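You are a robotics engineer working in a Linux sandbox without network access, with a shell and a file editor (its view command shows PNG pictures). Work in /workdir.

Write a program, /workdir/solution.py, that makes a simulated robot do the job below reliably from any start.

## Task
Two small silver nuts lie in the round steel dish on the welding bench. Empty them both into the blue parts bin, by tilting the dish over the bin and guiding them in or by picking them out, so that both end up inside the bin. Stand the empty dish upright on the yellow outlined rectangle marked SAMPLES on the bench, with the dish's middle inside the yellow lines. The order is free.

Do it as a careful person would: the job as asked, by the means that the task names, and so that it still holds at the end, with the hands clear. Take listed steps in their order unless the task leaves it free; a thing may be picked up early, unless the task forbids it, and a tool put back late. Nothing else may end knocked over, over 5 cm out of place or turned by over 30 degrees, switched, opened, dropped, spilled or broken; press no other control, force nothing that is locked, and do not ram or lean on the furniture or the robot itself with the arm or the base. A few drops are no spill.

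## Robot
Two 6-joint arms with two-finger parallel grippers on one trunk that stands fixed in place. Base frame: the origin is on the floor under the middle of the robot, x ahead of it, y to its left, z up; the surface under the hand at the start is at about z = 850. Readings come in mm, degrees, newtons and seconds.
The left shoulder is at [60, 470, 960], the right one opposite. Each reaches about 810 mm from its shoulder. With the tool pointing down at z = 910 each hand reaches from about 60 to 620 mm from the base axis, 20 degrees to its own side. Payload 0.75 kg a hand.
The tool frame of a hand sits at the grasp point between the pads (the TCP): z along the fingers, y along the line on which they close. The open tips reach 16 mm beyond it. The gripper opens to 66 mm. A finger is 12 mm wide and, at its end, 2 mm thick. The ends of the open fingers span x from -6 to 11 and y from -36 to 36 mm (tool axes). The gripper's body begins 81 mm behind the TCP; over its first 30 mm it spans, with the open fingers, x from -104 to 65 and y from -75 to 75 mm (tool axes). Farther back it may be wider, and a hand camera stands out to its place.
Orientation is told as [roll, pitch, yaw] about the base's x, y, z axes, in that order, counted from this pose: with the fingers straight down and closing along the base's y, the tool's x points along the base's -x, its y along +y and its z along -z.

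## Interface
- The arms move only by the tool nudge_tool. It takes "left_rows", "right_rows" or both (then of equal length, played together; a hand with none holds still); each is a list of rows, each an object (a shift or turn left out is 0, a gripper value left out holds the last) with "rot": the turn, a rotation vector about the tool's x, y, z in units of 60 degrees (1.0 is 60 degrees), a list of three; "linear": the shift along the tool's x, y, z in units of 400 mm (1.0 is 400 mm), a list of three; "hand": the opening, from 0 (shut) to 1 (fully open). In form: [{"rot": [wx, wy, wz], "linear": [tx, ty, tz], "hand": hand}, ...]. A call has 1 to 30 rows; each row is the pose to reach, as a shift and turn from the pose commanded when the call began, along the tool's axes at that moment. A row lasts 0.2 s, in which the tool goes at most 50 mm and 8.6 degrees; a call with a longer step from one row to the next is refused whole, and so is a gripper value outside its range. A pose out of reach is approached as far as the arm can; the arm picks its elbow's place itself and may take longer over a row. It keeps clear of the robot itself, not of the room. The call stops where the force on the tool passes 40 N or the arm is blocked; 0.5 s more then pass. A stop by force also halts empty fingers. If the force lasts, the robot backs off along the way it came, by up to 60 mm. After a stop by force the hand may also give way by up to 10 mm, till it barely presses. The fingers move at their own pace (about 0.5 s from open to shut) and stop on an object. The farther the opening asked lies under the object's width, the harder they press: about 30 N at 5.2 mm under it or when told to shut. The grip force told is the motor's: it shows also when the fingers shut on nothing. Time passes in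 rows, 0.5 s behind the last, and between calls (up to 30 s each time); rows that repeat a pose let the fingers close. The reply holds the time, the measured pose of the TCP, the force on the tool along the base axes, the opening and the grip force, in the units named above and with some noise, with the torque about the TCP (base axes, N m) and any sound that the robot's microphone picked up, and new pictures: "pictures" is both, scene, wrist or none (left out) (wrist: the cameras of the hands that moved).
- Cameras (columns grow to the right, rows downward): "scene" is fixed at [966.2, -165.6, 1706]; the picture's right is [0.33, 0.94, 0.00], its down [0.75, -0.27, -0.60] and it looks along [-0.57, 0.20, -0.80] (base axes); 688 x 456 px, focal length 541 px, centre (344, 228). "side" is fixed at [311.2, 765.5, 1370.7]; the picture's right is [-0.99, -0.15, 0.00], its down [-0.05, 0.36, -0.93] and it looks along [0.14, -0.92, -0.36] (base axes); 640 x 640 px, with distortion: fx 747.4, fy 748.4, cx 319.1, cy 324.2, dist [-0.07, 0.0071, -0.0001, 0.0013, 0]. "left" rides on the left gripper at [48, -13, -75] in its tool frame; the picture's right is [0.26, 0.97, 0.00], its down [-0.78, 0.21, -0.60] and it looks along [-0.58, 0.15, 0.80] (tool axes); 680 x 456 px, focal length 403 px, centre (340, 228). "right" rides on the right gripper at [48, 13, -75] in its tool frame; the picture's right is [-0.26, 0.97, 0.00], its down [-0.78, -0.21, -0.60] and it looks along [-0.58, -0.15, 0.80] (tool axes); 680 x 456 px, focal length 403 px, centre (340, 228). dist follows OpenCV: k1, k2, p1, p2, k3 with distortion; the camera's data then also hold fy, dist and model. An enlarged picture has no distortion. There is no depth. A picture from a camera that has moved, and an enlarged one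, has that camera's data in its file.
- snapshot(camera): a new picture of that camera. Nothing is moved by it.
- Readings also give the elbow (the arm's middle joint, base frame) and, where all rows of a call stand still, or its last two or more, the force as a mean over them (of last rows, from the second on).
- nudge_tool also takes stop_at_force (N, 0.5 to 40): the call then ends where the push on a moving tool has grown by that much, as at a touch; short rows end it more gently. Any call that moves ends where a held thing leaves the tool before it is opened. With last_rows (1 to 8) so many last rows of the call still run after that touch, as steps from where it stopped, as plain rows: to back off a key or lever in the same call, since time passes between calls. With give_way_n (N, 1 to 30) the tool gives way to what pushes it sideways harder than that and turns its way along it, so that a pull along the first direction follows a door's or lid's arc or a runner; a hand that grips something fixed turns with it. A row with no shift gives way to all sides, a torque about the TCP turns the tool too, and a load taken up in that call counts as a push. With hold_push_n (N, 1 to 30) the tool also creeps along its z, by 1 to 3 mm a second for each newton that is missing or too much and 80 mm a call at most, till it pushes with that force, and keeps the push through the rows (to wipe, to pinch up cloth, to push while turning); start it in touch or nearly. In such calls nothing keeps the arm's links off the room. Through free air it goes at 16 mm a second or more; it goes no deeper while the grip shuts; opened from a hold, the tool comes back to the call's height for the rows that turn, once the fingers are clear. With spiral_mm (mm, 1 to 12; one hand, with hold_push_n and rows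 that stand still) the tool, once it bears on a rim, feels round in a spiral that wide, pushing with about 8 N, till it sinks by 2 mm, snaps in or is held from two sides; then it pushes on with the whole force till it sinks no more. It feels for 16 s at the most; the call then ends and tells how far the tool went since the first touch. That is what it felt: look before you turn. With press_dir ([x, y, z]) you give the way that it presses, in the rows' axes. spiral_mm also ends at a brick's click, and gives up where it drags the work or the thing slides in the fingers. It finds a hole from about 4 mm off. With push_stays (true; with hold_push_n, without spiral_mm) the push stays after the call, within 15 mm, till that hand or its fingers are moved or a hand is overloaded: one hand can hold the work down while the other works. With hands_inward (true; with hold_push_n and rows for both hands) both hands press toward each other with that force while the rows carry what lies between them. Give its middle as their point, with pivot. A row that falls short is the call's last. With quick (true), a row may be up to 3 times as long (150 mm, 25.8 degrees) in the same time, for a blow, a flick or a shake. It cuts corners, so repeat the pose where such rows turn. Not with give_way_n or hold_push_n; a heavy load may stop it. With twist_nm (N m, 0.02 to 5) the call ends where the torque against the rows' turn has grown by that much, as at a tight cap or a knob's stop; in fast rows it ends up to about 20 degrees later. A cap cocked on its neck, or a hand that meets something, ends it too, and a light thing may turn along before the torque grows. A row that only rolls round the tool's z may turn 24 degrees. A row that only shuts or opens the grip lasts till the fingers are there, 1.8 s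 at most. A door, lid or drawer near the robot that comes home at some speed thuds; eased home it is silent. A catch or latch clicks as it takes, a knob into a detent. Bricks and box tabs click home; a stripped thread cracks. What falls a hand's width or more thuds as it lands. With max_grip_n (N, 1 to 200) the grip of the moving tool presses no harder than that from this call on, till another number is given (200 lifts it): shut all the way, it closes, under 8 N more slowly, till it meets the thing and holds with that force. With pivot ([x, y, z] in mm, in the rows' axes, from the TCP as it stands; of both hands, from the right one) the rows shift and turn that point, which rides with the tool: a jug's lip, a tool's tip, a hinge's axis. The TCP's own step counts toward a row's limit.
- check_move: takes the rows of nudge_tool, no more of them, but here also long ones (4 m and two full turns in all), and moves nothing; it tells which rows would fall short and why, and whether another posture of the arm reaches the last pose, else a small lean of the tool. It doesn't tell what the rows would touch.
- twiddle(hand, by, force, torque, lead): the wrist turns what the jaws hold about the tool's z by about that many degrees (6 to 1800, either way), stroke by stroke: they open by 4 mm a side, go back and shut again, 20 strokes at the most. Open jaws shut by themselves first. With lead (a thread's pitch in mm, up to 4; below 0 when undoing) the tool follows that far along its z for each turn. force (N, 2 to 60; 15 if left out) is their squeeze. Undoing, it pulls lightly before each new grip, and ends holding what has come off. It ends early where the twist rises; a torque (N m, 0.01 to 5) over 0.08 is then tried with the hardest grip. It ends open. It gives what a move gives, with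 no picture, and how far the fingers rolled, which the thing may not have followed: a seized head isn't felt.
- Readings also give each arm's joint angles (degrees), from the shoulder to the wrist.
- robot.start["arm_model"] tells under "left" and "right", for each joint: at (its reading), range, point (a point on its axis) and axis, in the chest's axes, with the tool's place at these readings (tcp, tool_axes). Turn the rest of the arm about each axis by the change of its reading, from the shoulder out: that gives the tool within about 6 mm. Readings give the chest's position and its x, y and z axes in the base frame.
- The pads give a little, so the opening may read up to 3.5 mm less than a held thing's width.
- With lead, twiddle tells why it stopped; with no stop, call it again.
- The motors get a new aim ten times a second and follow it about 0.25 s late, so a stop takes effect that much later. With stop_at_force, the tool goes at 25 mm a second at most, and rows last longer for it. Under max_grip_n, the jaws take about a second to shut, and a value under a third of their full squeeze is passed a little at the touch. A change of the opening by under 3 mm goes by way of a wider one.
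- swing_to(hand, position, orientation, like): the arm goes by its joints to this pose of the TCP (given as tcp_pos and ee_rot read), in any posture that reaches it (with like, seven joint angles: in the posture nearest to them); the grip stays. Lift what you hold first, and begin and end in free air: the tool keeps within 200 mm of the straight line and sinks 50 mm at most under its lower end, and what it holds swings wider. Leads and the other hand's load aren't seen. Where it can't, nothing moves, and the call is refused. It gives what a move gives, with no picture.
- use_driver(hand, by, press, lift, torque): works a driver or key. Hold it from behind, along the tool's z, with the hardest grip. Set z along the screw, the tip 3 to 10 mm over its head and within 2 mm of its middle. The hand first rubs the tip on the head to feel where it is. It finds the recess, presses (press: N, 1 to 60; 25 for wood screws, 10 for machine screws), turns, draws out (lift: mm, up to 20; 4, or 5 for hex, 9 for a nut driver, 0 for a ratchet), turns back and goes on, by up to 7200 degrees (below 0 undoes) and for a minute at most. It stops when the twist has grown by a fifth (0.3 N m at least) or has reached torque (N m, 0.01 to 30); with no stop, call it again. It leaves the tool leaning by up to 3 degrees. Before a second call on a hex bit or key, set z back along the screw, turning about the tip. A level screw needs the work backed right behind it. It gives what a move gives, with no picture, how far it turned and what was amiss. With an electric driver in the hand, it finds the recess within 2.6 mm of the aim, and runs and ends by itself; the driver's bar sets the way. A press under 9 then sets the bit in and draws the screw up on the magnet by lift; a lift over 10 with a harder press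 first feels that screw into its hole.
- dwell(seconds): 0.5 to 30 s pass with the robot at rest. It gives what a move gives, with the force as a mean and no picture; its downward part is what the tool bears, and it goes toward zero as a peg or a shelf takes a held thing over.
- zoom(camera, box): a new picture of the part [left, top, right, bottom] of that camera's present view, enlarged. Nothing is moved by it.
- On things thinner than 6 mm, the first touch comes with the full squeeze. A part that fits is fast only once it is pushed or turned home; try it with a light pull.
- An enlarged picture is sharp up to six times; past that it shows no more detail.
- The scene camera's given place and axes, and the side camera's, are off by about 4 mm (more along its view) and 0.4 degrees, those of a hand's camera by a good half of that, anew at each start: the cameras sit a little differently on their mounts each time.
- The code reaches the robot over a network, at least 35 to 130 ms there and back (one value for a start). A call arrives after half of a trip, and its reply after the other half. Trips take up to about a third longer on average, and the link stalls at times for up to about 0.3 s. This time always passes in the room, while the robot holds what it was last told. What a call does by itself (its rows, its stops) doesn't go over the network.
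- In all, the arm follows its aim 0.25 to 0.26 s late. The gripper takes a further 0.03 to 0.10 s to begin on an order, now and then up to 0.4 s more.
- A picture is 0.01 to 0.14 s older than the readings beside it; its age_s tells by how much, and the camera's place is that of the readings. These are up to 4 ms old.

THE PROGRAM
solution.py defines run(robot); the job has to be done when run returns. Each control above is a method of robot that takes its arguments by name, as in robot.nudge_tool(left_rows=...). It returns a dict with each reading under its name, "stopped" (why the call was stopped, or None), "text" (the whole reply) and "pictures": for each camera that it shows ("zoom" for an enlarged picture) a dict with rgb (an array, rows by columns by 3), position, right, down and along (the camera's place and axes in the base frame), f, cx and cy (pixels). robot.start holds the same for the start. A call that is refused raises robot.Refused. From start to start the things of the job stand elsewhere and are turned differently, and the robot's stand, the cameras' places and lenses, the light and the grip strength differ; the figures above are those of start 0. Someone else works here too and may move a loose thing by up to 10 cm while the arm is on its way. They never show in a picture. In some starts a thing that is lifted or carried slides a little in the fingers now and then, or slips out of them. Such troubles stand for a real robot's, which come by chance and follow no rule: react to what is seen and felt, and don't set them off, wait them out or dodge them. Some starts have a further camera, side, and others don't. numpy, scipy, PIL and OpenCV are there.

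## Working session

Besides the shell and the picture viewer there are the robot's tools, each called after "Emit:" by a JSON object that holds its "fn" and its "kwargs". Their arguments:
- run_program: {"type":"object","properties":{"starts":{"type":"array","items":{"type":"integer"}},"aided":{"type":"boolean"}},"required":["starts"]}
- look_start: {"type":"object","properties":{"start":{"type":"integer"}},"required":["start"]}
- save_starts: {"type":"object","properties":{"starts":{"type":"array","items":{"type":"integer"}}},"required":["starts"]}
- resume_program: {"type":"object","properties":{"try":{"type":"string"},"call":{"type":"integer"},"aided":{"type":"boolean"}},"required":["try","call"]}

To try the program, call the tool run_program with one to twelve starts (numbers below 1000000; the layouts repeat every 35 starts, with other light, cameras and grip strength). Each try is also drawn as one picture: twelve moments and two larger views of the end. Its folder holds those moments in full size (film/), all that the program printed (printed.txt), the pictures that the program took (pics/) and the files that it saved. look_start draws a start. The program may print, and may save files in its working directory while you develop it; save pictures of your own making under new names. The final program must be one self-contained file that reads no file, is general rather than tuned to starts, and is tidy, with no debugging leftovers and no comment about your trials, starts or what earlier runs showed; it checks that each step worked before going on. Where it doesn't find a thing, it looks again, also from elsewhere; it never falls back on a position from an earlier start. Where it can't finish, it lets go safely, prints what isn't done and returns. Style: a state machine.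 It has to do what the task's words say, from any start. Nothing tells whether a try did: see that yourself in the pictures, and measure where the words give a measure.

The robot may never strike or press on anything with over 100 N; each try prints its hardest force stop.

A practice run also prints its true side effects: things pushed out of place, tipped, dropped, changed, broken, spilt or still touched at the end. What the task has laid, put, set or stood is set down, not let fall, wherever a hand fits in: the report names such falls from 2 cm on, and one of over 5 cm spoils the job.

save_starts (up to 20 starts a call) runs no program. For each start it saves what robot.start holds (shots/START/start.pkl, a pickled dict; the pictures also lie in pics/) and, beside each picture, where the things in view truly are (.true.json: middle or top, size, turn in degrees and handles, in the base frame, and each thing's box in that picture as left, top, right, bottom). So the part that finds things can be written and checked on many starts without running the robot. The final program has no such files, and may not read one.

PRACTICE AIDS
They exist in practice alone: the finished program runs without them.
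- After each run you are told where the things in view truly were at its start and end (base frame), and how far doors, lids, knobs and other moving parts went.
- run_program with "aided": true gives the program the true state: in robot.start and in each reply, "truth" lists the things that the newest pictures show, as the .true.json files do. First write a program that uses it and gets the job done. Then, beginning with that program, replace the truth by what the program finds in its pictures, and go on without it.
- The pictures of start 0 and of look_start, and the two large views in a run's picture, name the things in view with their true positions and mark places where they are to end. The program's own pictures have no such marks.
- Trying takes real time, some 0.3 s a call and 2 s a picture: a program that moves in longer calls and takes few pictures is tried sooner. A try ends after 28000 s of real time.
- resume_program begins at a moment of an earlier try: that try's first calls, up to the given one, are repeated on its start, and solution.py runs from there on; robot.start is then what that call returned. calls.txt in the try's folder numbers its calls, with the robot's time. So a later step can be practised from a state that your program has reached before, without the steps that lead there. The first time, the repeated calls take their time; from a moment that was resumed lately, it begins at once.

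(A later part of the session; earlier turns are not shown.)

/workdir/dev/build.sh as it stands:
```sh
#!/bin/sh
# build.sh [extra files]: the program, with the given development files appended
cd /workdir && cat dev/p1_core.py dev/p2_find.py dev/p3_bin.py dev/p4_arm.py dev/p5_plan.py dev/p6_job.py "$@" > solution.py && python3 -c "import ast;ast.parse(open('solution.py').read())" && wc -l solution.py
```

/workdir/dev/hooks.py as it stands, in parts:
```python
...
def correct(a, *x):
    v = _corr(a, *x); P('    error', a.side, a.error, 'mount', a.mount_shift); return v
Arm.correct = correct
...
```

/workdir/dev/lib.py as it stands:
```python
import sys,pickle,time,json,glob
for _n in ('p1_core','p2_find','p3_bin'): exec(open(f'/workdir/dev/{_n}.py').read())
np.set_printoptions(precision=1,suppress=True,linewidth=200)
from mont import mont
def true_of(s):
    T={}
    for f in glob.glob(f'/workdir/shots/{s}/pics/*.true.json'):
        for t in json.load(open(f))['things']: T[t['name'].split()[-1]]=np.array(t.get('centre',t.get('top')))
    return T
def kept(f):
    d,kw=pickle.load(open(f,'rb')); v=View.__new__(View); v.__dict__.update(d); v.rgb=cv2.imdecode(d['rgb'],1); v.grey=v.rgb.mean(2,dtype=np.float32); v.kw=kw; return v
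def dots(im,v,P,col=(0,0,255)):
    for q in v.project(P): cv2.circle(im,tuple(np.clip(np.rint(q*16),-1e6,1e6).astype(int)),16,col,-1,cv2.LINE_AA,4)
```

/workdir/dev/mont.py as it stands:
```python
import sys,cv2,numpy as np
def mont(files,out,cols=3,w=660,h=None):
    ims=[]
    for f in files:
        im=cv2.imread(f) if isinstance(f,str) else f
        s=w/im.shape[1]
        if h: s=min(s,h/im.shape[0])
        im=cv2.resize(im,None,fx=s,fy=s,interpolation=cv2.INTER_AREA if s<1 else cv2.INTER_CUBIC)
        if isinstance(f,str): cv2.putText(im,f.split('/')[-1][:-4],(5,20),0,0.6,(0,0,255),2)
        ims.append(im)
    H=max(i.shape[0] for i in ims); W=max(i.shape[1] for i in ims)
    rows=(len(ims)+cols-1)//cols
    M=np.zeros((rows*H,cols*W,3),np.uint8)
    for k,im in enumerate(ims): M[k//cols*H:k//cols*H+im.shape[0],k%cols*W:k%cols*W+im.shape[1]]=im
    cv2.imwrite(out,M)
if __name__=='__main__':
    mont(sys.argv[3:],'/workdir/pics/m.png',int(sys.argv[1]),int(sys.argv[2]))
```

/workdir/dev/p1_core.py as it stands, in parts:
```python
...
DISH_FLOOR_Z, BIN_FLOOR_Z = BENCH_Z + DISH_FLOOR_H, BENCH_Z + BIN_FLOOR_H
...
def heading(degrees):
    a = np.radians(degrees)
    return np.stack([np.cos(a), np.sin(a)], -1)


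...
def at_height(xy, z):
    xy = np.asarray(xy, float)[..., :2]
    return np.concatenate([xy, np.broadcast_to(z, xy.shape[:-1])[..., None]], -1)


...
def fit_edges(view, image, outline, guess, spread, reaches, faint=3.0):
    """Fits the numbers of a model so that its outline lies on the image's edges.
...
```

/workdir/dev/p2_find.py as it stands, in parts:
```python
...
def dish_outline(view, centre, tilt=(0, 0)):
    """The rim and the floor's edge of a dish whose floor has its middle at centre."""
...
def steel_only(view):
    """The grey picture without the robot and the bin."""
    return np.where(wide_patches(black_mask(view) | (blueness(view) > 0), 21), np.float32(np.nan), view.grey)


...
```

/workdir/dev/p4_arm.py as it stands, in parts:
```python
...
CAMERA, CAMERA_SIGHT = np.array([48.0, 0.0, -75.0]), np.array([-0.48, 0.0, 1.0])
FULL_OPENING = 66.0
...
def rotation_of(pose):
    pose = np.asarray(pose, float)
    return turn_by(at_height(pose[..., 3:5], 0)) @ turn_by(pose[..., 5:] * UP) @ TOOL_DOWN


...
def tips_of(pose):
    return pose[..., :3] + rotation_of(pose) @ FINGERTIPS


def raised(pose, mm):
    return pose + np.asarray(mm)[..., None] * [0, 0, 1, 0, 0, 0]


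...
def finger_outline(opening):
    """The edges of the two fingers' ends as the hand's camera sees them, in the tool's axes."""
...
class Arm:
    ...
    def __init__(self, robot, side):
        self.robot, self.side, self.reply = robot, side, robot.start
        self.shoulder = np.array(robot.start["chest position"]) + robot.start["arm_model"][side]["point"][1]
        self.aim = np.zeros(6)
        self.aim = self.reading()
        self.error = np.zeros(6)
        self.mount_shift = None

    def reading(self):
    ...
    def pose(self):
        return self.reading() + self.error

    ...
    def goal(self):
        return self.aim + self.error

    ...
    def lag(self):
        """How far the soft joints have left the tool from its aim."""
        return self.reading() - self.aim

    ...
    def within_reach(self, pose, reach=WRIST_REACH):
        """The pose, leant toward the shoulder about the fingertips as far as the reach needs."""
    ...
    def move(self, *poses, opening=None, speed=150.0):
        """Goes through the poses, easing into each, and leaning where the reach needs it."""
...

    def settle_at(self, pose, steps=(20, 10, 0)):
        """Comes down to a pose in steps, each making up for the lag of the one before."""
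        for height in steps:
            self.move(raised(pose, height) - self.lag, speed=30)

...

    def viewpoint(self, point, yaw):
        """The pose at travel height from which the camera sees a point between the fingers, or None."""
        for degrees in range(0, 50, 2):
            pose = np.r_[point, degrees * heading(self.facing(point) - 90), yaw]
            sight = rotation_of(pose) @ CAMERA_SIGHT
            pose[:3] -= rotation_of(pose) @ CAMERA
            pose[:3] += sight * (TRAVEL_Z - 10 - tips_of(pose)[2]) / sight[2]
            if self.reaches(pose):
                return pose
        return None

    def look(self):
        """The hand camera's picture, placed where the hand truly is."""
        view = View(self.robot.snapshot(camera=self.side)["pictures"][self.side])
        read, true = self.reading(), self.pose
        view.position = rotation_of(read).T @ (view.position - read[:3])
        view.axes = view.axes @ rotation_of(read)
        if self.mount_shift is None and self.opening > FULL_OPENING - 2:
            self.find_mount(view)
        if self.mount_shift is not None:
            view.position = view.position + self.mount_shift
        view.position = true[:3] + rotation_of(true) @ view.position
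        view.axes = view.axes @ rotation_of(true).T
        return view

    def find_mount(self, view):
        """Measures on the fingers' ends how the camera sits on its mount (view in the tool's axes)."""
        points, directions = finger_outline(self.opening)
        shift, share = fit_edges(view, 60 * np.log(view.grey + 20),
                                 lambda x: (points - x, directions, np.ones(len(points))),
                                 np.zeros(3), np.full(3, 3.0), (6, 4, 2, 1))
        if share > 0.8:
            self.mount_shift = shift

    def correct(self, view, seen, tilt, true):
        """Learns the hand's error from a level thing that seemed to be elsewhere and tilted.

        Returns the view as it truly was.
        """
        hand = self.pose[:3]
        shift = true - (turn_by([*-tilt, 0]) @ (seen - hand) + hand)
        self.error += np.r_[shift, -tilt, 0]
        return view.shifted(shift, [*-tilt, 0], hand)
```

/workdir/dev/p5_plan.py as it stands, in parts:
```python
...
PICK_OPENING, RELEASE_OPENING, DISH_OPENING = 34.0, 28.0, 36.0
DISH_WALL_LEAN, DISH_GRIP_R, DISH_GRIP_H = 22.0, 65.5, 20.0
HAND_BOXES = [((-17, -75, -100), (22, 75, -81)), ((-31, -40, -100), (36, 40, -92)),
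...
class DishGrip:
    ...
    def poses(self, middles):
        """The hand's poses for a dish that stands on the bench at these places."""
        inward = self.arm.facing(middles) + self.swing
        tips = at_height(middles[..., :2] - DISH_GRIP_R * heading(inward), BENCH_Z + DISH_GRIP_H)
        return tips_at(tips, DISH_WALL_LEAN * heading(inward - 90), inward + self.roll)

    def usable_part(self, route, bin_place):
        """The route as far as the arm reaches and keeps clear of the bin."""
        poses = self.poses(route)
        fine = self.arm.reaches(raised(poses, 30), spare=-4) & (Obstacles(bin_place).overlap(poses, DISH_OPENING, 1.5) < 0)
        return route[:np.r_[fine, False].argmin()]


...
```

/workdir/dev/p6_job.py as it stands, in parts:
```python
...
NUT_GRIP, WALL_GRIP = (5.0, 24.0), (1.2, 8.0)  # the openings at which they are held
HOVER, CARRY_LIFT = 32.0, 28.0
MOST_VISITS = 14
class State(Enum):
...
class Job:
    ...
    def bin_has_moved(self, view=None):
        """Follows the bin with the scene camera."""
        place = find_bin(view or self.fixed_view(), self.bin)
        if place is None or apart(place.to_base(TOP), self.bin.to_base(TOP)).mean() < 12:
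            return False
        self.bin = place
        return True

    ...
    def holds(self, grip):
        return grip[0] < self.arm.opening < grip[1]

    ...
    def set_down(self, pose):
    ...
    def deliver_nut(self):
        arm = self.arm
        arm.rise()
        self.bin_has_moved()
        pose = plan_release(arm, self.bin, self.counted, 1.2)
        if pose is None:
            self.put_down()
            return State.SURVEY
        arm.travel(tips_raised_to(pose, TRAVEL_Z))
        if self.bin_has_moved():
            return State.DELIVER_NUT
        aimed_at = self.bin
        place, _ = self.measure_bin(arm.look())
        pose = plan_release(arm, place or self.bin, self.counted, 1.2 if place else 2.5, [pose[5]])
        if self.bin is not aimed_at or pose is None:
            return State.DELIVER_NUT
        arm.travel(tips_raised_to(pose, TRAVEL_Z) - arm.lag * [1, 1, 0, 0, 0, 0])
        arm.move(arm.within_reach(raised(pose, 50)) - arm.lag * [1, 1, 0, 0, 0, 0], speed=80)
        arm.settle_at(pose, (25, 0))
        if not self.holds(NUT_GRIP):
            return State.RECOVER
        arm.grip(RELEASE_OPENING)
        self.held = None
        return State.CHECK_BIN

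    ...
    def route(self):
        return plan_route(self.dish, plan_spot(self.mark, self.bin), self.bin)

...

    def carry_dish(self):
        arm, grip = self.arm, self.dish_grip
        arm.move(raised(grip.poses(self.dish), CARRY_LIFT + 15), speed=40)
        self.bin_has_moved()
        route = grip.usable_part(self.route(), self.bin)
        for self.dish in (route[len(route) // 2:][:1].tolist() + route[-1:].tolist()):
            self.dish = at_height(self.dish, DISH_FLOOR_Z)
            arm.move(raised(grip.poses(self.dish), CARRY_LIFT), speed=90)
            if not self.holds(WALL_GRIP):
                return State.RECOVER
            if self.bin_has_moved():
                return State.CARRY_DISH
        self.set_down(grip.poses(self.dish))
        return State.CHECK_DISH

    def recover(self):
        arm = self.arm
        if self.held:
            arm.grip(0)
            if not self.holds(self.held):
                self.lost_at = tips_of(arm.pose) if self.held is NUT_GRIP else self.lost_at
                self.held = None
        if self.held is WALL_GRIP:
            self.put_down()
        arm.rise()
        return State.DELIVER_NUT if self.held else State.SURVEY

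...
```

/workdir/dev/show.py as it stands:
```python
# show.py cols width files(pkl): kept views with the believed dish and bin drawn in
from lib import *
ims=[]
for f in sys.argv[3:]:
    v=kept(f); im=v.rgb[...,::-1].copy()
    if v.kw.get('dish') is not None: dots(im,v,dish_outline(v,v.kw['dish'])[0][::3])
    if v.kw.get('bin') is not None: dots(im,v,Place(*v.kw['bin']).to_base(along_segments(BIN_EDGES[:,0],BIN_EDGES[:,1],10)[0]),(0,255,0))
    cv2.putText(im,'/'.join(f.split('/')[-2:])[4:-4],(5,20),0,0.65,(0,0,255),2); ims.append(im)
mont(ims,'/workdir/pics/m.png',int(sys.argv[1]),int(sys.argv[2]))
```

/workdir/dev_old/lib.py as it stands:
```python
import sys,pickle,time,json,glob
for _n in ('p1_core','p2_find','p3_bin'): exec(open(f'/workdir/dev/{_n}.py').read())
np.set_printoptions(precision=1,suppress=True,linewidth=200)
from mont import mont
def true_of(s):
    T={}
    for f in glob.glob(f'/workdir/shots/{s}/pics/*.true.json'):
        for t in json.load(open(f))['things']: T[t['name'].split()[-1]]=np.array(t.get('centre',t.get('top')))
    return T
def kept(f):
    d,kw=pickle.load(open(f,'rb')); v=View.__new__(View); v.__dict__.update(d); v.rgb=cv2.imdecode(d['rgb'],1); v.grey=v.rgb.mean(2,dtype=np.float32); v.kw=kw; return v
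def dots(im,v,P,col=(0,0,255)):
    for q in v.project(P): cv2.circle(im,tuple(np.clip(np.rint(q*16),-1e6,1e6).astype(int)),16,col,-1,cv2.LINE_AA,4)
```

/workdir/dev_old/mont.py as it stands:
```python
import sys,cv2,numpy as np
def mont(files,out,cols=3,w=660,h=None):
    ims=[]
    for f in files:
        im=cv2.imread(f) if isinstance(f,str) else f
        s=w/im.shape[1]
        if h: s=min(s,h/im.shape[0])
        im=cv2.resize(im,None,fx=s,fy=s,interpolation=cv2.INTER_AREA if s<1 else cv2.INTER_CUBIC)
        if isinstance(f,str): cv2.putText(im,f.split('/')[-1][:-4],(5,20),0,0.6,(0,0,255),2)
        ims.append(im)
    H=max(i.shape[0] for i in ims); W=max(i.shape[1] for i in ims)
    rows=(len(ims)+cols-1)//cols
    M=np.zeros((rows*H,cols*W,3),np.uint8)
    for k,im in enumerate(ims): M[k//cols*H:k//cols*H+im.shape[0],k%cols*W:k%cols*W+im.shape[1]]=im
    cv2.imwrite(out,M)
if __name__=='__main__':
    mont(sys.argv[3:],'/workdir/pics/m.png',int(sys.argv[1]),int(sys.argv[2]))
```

View /workdir/pics/m.png

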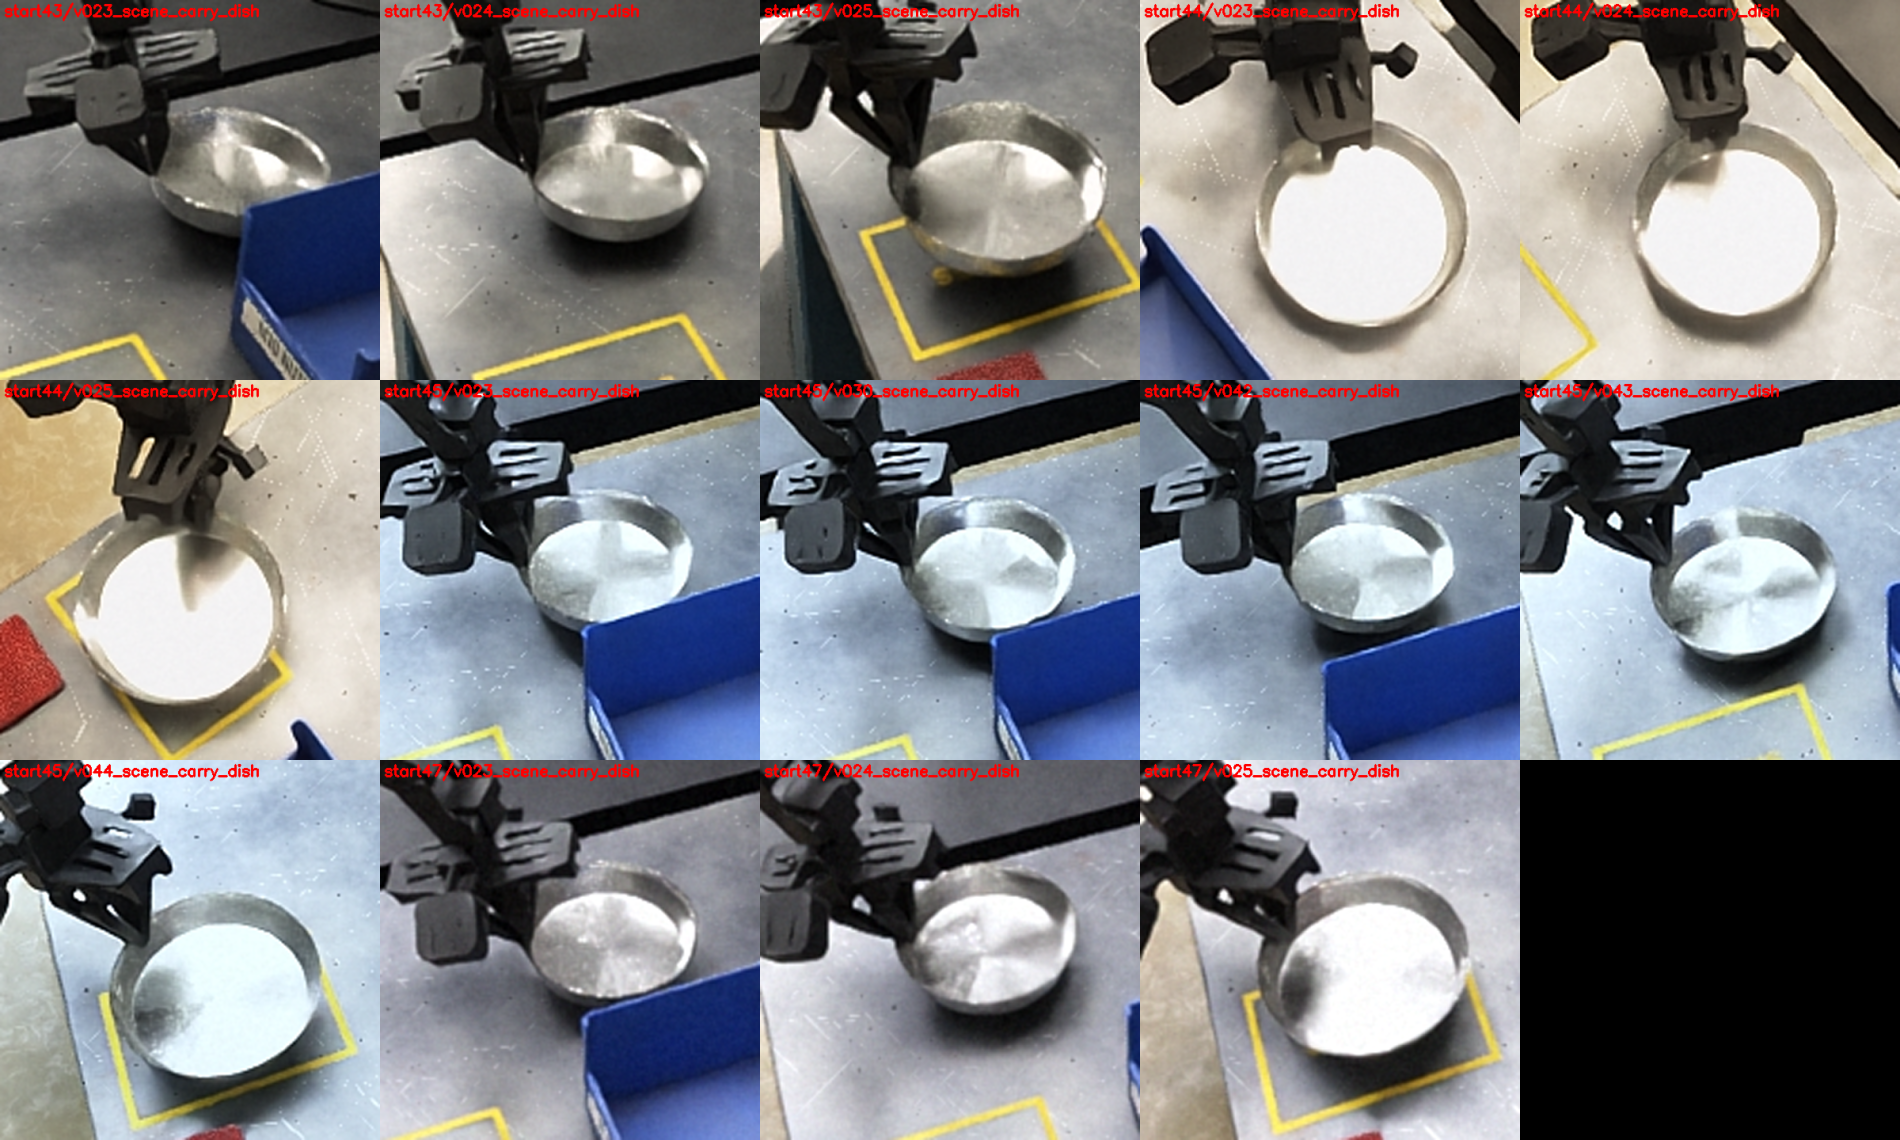

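```bash
cd /workdir && cat > dev/t_droop.py <<'E'
from lib import *
exec(open('/workdir/dev/p4_arm.py').read())
for f in sys.argv[1:]:
    v=kept(f); p=v.kw['pose']; tips=tips_of(p); az=p[5]+90
    c=at_height(tips[:2]+65.5*heading(az),tips[2]-6)
    best=None
    for d in (-12,0,12):
      for t in (0,6,12):
        g=np.r_[c+at_height(d*heading(az+90),-t),t*heading(az+90)]
        x,sh=fit_edges(v,steel_only(v),lambda x:dish_outline(v,x[:3],x[3:]),g,np.array([12,12,6,6,6]),(6,4,3,2),faint=2.)
        if best is None or sh>best[1]: best=(x,sh)
    x,sh=best
    print(f[9:22],'tips z %.0f'%tips[2],'floor z %.0f'%x[2],'droop %.1f roll %.1f'%(x[3:]@heading(az+90),x[3:]@heading(az)),'off r,t',np.array([(x[:2]-c[:2])@heading(az),(x[:2]-c[:2])@heading(az+90)]),'%.2f'%sh)
E
python3 dev/t_droop.py runs/007_start4[0-7]/v*scene_carry_dish*
```

```text
start40/v028_ tips z 885 floor z 880 droop 0.4 roll -1.3 off r,t [-1.   0.7] 0.73
start40/v029_ tips z 886 floor z 878 droop 3.7 roll -3.1 off r,t [-0.4  2.6] 0.68
start40/v030_ tips z 896 floor z 887 droop -1.5 roll 0.1 off r,t [0.4 1.4] 0.55
start41/v023_ tips z 888 floor z 887 droop -0.1 roll 0.5 off r,t [1.7 2.7] 0.92
start41/v024_ tips z 881 floor z 878 droop -0.4 roll -0.2 off r,t [-0.5  5.4] 0.78
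start41/v025_ tips z 896 floor z 900 droop -4.1 roll 0.3 off r,t [5.  8.3] 0.72
start42/v023_ tips z 878 floor z 875 droop -0.6 roll -1.8 off r,t [0.3 3. ] 0.71
start42/v024_ tips z 879 floor z 873 droop -1.2 roll -2.4 off r,t [0.1 2. ] 0.77
start42/v025_ tips z 892 floor z 896 droop 2.9 roll 0.2 off r,t [ 7.5 14.6] 0.69
start43/v023_ tips z 886 floor z 875 droop 4.9 roll 4.0 off r,t [-2.1  2.5] 0.55
start43/v024_ tips z 878 floor z 864 droop 5.4 roll 2.5 off r,t [-3.6 13.2] 0.59
start43/v025_ tips z 891 floor z 884 droop 2.0 roll 0.1 off r,t [-6.8 12.9] 0.58
start44/v023_ tips z 886 floor z 883 droop -0.5 roll -4.0 off r,t [-5.5 11.1] 0.62
start44/v024_ tips z 886 floor z 893 droop 3.7 roll -0.9 off r,t [ 1.1 13.7] 0.59
start44/v025_ tips z 896 floor z 878 droop 15.4 roll 3.5 off r,t [-4.8 10.7] 0.38
start45/v023_ tips z 883 floor z 875 droop 8.9 roll 0.8 off r,t [-1.  4.] 0.51
start45/v030_ tips z 887 floor z 874 droop -1.3 roll -1.2 off r,t [-8.9  2.9] 0.71
start45/v042_ tips z 889 floor z 873 droop 0.1 roll -0.4 off r,t [-10.    7.1] 0.87
start45/v043_ tips z 883 floor z 876 droop -1.0 roll -0.8 off r,t [-0.5 -5.9] 0.76
start45/v044_ tips z 895 floor z 893 droop -1.6 roll -0.4 off r,t [ 4.5 -4.7] 0.79
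start46/v023_ tips z 883 floor z 874 droop 5.2 roll 3.5 off r,t [-3.  3.] 0.59
start46/v024_ tips z 877 floor z 876 droop -0.4 roll -2.9 off r,t [-3.1  8. ] 0.80
start46/v025_ tips z 892 floor z 897 droop -0.8 roll -3.6 off r,t [2.9 7.9] 0.81
start47/v023_ tips z 885 floor z 881 droop 2.6 roll -2.8 off r,t [-4.6  7.3] 0.60
start47/v024_ tips z 885 floor z 879 droop -0.4 roll -2.8 off r,t [-6.2 11.2] 0.54
start47/v025_ tips z 896 floor z 897 droop -2.1 roll -2.1 off r,t [-3.   9.1] 0.75
```

```bash
cd /workdir && awk '/== pick_nut/{c++} c==2' runs/007_start40/trace.txt | grep -vE 'view' | cut -c1-165 | head -12; for d in runs/007*; do echo $d $(grep -B1 -E 'op (1[0-9])\.[0-9] ' $d/trace.txt | grep -E 'op 3[0-9]' | sed -E 's/.*tips \[ *[^ ]+ +[^ ]+ +([0-9.]+).*/\1/' | tr '\n' ' ') ' | ' $(grep fit_nut -B9 $d/trace.txt | grep spot_nuts | sed -E 's/[^)]* (0\.[0-9]+)\).*/\1/' | tr '\n' ' ') ' | ' $(grep -A3 ' left$' $d/trace.txt | grep fit_bin | awk '{print $NF}' | tr '\n' ' '); done; python3 dev/show.py 4 480 runs/007_start42/v00[248]* runs/007_start42/v01[3-9]*left* runs/007_start40/v01[0-6]*left*
```

```text
== pick_nut counted [array([-13.2,  44.4,   8. ])]
    plan_pick [ 395.1   31.2  880.     0.    -0.  -140. ]
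  l t=54.0 tips [399.2  31.7 903. ] [   0.    0. -140.] lag [ 1.8 -1.3  7.  -0.5 -0.2  0.1] F [ 1 -2  6] op 34.1 0.1
    spot_nuts Nut([394.8  34.2 868. ] 0 0.77) Nut([409.2  29.7 868. ] 30 0.14) Nut([398.   19.3 868. ] 40 0.06)
    spot_bin Place([577.   98.8] -0.6) 0.97
    fit_bin Place([576.3  96.7] 0.6) 4.73 [0.  0.1] 0.82
    fit_nut Nut([394.9  34.2 868. ] 1 0.77) 0.71
    error left [ 8.9  0.7 -3.7  1.6 -0.7  0. ] mount [ 3.3  4.  -1. ]
  l t=56.1 tips [396.4  35.5 874.4] [   0.5    0.2 -140.1] lag [ 1.   0.9 -2.5  0.1  0.2  0.2] F [-1  1  0] op 34.1 0.0
  l t=57.2 tips [396.7  34.7 874.9] [  -0.1   -0.2 -140.2] lag [ 0.4  2.4 -3.7  0.5  0.5  0.2] F [-9 13 -4] op 34.1 0.2
  l t=58.4 tips [398.3  32.  875.5] [  -0.5   -0.5 -140.2] lag [1.2 1.3 1.9 0.3 0.3 0.2] F [-4  4  2] op 34.1 0.0
  l t=59.6 tips [397.7  32.4 875.7] [  -0.5   -0.5 -140.2] lag [ 0.6  1.7 -3.5  0.5  0.4  0.2] F [-8 13 -4] op 34.1 0.1
runs/007_start40 860.8 860.7  |  0.65 0.79 0.65 0.77 0.72 0.82  |  0.81 0.97 0.90 0.81 0.83 0.92 0.81 0.73
runs/007_start41 863.7 863.2  |  0.68 0.73 0.67 0.68  |  0.93 0.97 0.83 0.91 0.94 0.89
runs/007_start42 864.2 861.5  |  0.66 0.73 0.75 0.76  |  0.95 0.70 0.93 0.88 0.96
runs/007_start43 856.7 862.9  |  0.67 0.66 0.59 0.71  |  1.00 0.96 0.91 1.00 1.00 0.94
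runs/007_start44 863.6 862.9  |  0.77 0.68 0.73 0.76  |  0.84 0.96 1.00 0.80 1.00 0.94
runs/007_start45 862. 862.8  |  0.57 0.59 0.59 0.70  |  0.89 0.95 0.98 0.79 0.89 0.81
runs/007_start46 863.2 862.3  |  0.66 0.55 0.62 0.72  |  0.96 1.00 0.91 0.96 1.00 0.89
runs/007_start47 863.3 862.3  |  0.79 0.70 0.66 0.78  |  0.97 1.00 0.79 0.92 1.00 0.76
```

View /workdir/pics/m.png

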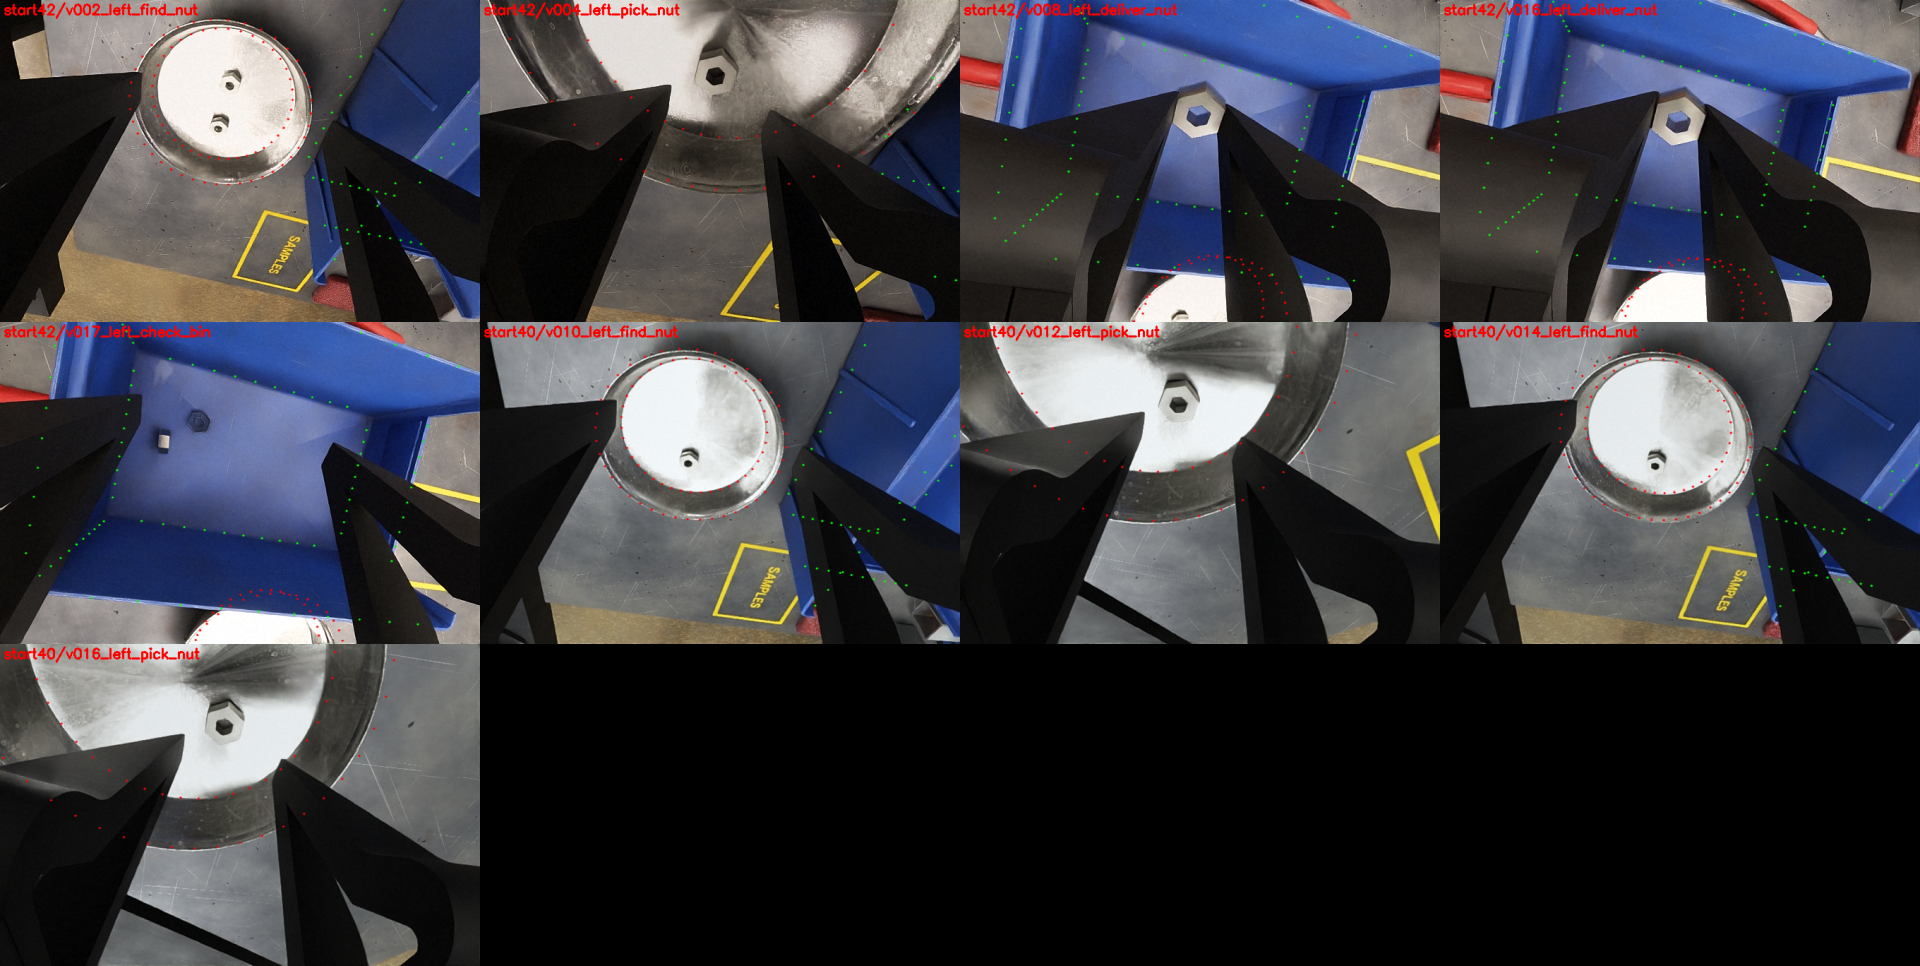

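```bash
cd /workdir && head -32 runs/007_start43/trace.txt | grep -v _bin | cut -c1-150; for d in runs/007*; do echo $d $(grep -B1 '^    error' $d/trace.txt | grep fit_dish | sed -E 's/.*fit_dish \[ *[^ ]+ +[^ ]+ +([0-9.]+) *\] (.*)/\1 \2;/' | tr '\n' ' '); done
```

```text
== survey counted []
  view 1 scene
    spot_mark Place([ 538. -110.] 90.0) 0.99
    spot_dish 0.41 [399.  109.5 864. ]
    fit_dish [399.3 108.2 862.8] [ 0.  -0.2] 0.73
== find_nut counted []
  l t=6.4 tips [ 396.2  178.5 1012.8] [  0.    0.  -90.2] lag [-3.3  1.6  2.8  0.   0.3  0. ] F [-12  10  -4] op 66.0 0.0
  view 2 left
  view 3 scene
    spot_dish 0.39 [398.8 109.2 864. ]
    fit_dish [397.9 108.5 863. ] [-0.2  0.2] 0.77
    spot_dish 0.43 [393.8 113.2 860. ]
    fit_dish [393.7 118.2 870.4] [ 1.7 -0.9] 0.91
    error left [ 6.8 -5.1 -8.2 -1.7  0.9  0. ] mount None
    spot_nuts Nut([398.5  83.  868. ] 0 0.67) Nut([397.2 128.9 868. ] 0 0.62) Nut([411.1 163.5 868. ] 10 0.28)
== pick_nut counted []
    plan_pick [ 395.9   81.5  880.     0.    -0.  -150. ]
  l t=12.2 tips [400.   80.6 903.2] [   0.    0. -150.] lag [ 1.4 -2.3  7.2 -0.4 -0.3 -0.2] F [ 1 -2  6] op 34.0 0.1
  view 4 left
    spot_nuts Nut([401.8  80.9 868. ] 0 0.66) Nut([387.   75.5 868. ] 30 0.27) Nut([401.8  96.2 868. ] 0 0.17)
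  view 5 scene
    fit_nut Nut([401.3  81.  868. ] -0 0.66) 0.71
    error left [ 4.  -3.1 -8.2 -1.7  0.9  0. ] mount None
  l t=14.1 tips [396.9  83.5 882.2] [   0.4    0.3 -149.8] lag [-0.3 -1.8  5.4 -0.4 -0.3 -0.2] F [-4  4  2] op 34.0 0.1
  l t=15.2 tips [398.7  83.2 875.9] [   0.4    0.3 -149.8] lag [-0.1 -1.5  5.3 -0.4 -0.3 -0.1] F [-1  1  5] op 34.0 0.0
  l t=16.4 tips [399.2  83.2 871. ] [   0.4    0.3 -149.9] lag [ 0.5 -1.3  6.3 -0.5 -0.3  0. ] F [ 2 -2  6] op 34.0 0.1
runs/007_start40 869.9 [-1.6 0.7] 0.94; 860.2 [-0.2 0.1] 0.95; 864.3 [-0. 0.2] 0.94; 867. [-0.1 -0.7] 0.97;
runs/007_start41 869.1 [-2.5 0.7] 0.90; 864.3 [1.2 0.9] 0.90; 870.1 [ 0.7 -0.6] 0.82;
runs/007_start42 861.1 [ 1.8 -4.1] 0.98; 860. [-0.6 1. ] 0.96; 869.6 [ 0.5 -1.1] 0.92;
runs/007_start43 870.4 [ 1.7 -0.9] 0.91; 857.5 [-0.3 0.6] 0.88; 868.1 [1.4 1.1] 0.55;
runs/007_start44 861.3 [ 3.2 -1.5] 0.88; 863.9 [-1.7 -0.9] 0.88; 864.3 [4.1 1.9] 0.83;
runs/007_start45 863.4 [ 1.1 -2.3] 0.81; 863.5 [-1.5 -0.9] 0.83; 866.7 [2.7 1.1] 0.79; 863.8 [-0.5 0.1] 0.85; 864.4 [ 0.1 -0.7] 0.80; 863.6 [0.3 1.1] 0.81;
runs/007_start46 862.1 [ 2. -3.8] 0.89; 864.3 [ 0.2 -0.2] 0.91; 862.4 [4.1 4.9] 0.88;
runs/007_start47 863.4 [1.6 2.7] 0.88; 863.4 [0.1 0.5] 0.92; 861.6 [3.6 3.5] 0.85;
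```

```bash
cd /workdir && cat > dev/t_mount.py <<'E'
from lib import *
exec(open('/workdir/dev/p4_arm.py').read())
for d in sys.argv[1:]:
  for side in ('left','right'):
    out=[]
    for f in sorted(glob.glob(d+'/v*_%s_*'%side))[:7]:
        v=kept(f); p=v.kw['pose']; op=v.kw['opening']
        if op<25: continue
        v.position=rotation_of(p).T@(v.position-p[:3]); v.axes=v.axes@rotation_of(p)
        v.position=np.array([48,-13 if side=='left' else 13,-75.])
        pts,dirs=finger_outline(op)
        x,sh=fit_edges(v,60*np.log(v.grey+20),lambda x:(pts-x,dirs,np.ones(len(pts))),np.zeros(3),np.full(3,3.),(6,4,2,1))
        out.append('%d%s%.2f'%(op,x,sh))
    print(d[-2:],side[0],' '.join(out))
E
python3 dev/t_mount.py runs/007*
```

```text
40 l 66[ 2.5  4.5 -2. ]0.82 34[1.8 3.9 0.1]0.95 66[1.7 3.8 0.1]1.00 66[1.9 4.1 0. ]0.93 34[1.9 3.9 0. ]1.00 66[1.8 3.9 0.1]1.00
40 r 66[-1.8 -0.2  1.7]0.97
41 l 66[-0.1 -0.2 -3.6]0.97 34[-0.  -0.1 -3.3]0.87 66[-0.1 -0.3 -3.4]1.00 66[ 0.4  0.2 -5.6]0.83 34[-0.1 -0.2 -2.9]1.00
41 r 66[ 1.8 -1.6 -0.6]0.97
42 l 65[-1.5  2.   2. ]0.98 34[-1.3  1.8  1.8]1.00 65[-1.5  1.7  2.4]0.98 34[-1.4  1.7  2.3]1.00 65[-1.6  1.6  2.1]0.97
42 r 65[ 1.2 -1.4 -1.6]0.95
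43 l 66[-4.7  2.6  1.4]0.70 34[-6.4  1.6  6. ]1.00 66[-6.3  1.6  5.7]0.88 66[-5.1  2.2  2.8]0.67 34[-6.4  1.6  6.1]1.00
43 r 66[-1.  -1.2  1.5]0.97
44 l 66[2.3 0.1 2.5]1.00 34[2.4 0.1 2.8]1.00 66[2.2 0.1 2.5]0.98 66[2.4 0.1 2.5]0.98 34[2.3 0.1 2.8]1.00
44 r 66[-0.2  0.9 -1.5]0.97
45 l 66[-1.4 -0.5  2.1]0.93 34[ 1.1 -0.3 -3.7]0.82 66[-1.7 -0.8  2.2]0.85 66[-1.3 -0.5  2.1]0.95 34[-1.2 -0.4  2.1]1.00
45 r 66[ 1.8 -0.8 -4.3]0.93 65[ 1.7 -0.7 -4.4]1.00 65[ 1.7 -0.8 -4.4]1.00 65[ 1.7 -0.7 -4.4]1.00
46 l 65[-3.8 -1.1  0.5]0.97 34[-4.  -1.   1.5]1.00 65[-3.9 -1.1  0.9]0.98 65[-2.7 -0.5 -1.8]0.67 34[-4.  -1.1  1.5]1.00
46 r 65[-3.6  0.   1.1]0.93
47 l 66[-0.7 -0.   0.4]1.00 33[-1.3  0.2  1.1]1.00 66[-0.9 -0.1  0.4]1.00 66[-0.4  0.1 -0.4]0.93 33[-1.3 -0.   1.7]1.00
47 r 66[ 3.4 -1.6 -3.7]0.95
```

```bash
cd /workdir && python3 - <<'E'
s=open('dev/p4_arm.py').read()
i=s.index('    def settle_at('); j=s.index('    def viewpoint(')
s=s[:i]+'''    def settle_at(self, pose):
        """Comes down to a pose in steps that make up for the lag."""
        while self.pose[2] > pose[2] + 4 and self.lag[2] < 15:
            self.step_down(pose, min(40, 0.6 * (self.pose[2] - pose[2]) + 2))

    def touch_down(self, pose):
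        """Comes down to a pose, and on past it till the hand or its load bears. Tells whether it did."""
        free = np.clip(self.lag[2], 3, 8)
        while self.pose[2] > pose[2] - 25:
            step = np.clip((self.pose[2] - pose[2] - 6) / 2, 4, 15)
            if self.step_down(pose, step) > 0.6 * step:
                free = max(free, min(self.lag[2], 8))
            elif self.lag[2] > free + 4.5:
                self.move(raised(self.goal, self.lag[2] - free))
                return True
        return False

    def step_down(self, pose, step):
        """Lowers the aim by a step while holding the tool over the pose. Returns how far the tool sank."""
        before, aim = self.pose[2], pose - self.lag
        aim[2] = self.goal[2] - step
        self.move(aim, speed=max(25, 1.5 * step))
        return before - self.pose[2]

'''+s[j:]
s=s.replace('''        self.mount_shift = None
''','''        self.mount_shift, self.mount_share = np.zeros(3), 0.7
''')
s=s.replace('''        if self.mount_shift is None and self.opening > FULL_OPENING - 2:
            self.find_mount(view)
        if self.mount_shift is not None:
            view.position = view.position + self.mount_shift
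        view.position = true[:3] + rotation_of(true) @ view.position
''','''        if self.mount_share < 0.96 and self.opening > FULL_OPENING / 2 - 2:
            self.find_mount(view)
        view.position = true[:3] + rotation_of(true) @ (view.position + self.mount_shift)
''')
i=s.index('        shift, share = fit_edges(view, 60'); j=s.index('    def correct(')
s=s[:i]+'''        image = 60 * np.log(view.grey + 20)
        for depth in (0, 4, -4, 8, -8):
            shift, share = fit_edges(view, image, lambda x: (points - x, directions, np.ones(len(points))),
                                     depth * CAMERA_SIGHT, np.full(3, 3.0), (5, 3, 2, 1))
            if share > self.mount_share:
                self.mount_shift, self.mount_share = shift, share

'''+s[j:]
open('dev/p4_arm.py','w').write(s)

s=open('dev/p5_plan.py').read()
s=s.replace('DISH_GRIP_H = 22.0, 65.5, 20.0','DISH_GRIP_H = 22.0, 64.5, 17.5')
open('dev/p5_plan.py','w').write(s)

s=open('dev/p6_job.py').read()
s=s.replace('''        arm.move(arm.within_reach(raised(pose, 50)) - arm.lag * [1, 1, 0, 0, 0, 0], speed=80)
        arm.settle_at(pose, (25, 0))
''','''        arm.settle_at(pose)
''')
i=s.index('    def carry_dish('); j=s.index('    def recover(')
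s=s[:i]+'''    def carry_dish(self):
        """Carries the dish low over the bench, in stages, as far along its route as this arm can."""
        arm, grip = self.arm, self.dish_grip
        above = raised(grip.poses(self.dish), CARRY_LIFT)
        for _ in range(3):
            if arm.pose[2] < above[2] - 6:
                arm.move(raised(above, -min(arm.lag[2], -12)), speed=40)
        self.bin_has_moved()
        stages = grip.usable_part(self.route(), self.bin)[:0:-6][::-1]
        for middle in stages:
            arm.move(raised(grip.poses(middle), CARRY_LIFT - 0.7 * arm.lag[2]), speed=70)
            self.dish = at_height(middle, DISH_FLOOR_Z)
            if not self.holds(WALL_GRIP):
                return State.RECOVER
            if self.bin_has_moved():
                return State.CARRY_DISH
        self.set_down(grip.poses(self.dish))
        return State.CHECK_DISH

'''+s[j:]
s=s.replace('HOVER, CARRY_LIFT = 32.0, 28.0','HOVER, CARRY_LIFT = 32.0, 26.0')
open('dev/p6_job.py','w').write(s)
s=open('dev/hooks.py').read()
s=s.replace("'mount', a.mount_shift)","'mount', a.mount_shift, '%.2f' % a.mount_share)")
open('dev/hooks.py','w').write(s)
s=open('dev/t_mount.py').read()
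s=s.replace("x,sh=fit_edges(v,60*np.log(v.grey+20),lambda x:(pts-x,dirs,np.ones(len(pts))),np.zeros(3),np.full(3,3.),(6,4,2,1))","x,sh=max([fit_edges(v,60*np.log(v.grey+20),lambda x:(pts-x,dirs,np.ones(len(pts))),k*CAMERA_SIGHT,np.full(3,3.),(5,3,2,1)) for k in (0,4,-4,8,-8)],key=lambda r:r[1])")
open('dev/t_mount.py','w').write(s)
E
python3 dev/t_mount.py runs/007*[035]; dev/build.sh dev/hooks.py
```

```text
40 l 66[ 2.6  4.5 -2.1]0.82 34[1.8 3.9 0.1]0.95 66[1.7 3.8 0.1]1.00 66[1.9 4.1 0. ]0.95 34[1.9 3.9 0. ]1.00 66[1.8 3.9 0.1]1.00
40 r 66[-1.8 -0.3  1.7]0.97
43 l 66[-6.4  1.5  5.8]0.92 34[-6.4  1.6  6. ]1.00 66[-6.3  1.6  5.7]0.90 66[-5.   2.2  2.9]0.67 34[-6.4  1.6  6.2]1.00
43 r 66[-1.  -1.2  1.5]0.97
45 l 66[-1.4 -0.5  2.1]0.93 34[-1.5 -0.5  2.7]0.95 66[-1.7 -0.8  2.2]0.85 66[-1.3 -0.5  2.1]0.95 34[-1.2 -0.4  2.1]1.00
45 r 66[ 1.8 -0.8 -4.3]0.93 65[ 1.7 -0.7 -4.4]1.00 65[ 1.7 -0.8 -4.4]1.00 65[ 1.7 -0.7 -4.4]1.00
1265 solution.py
```

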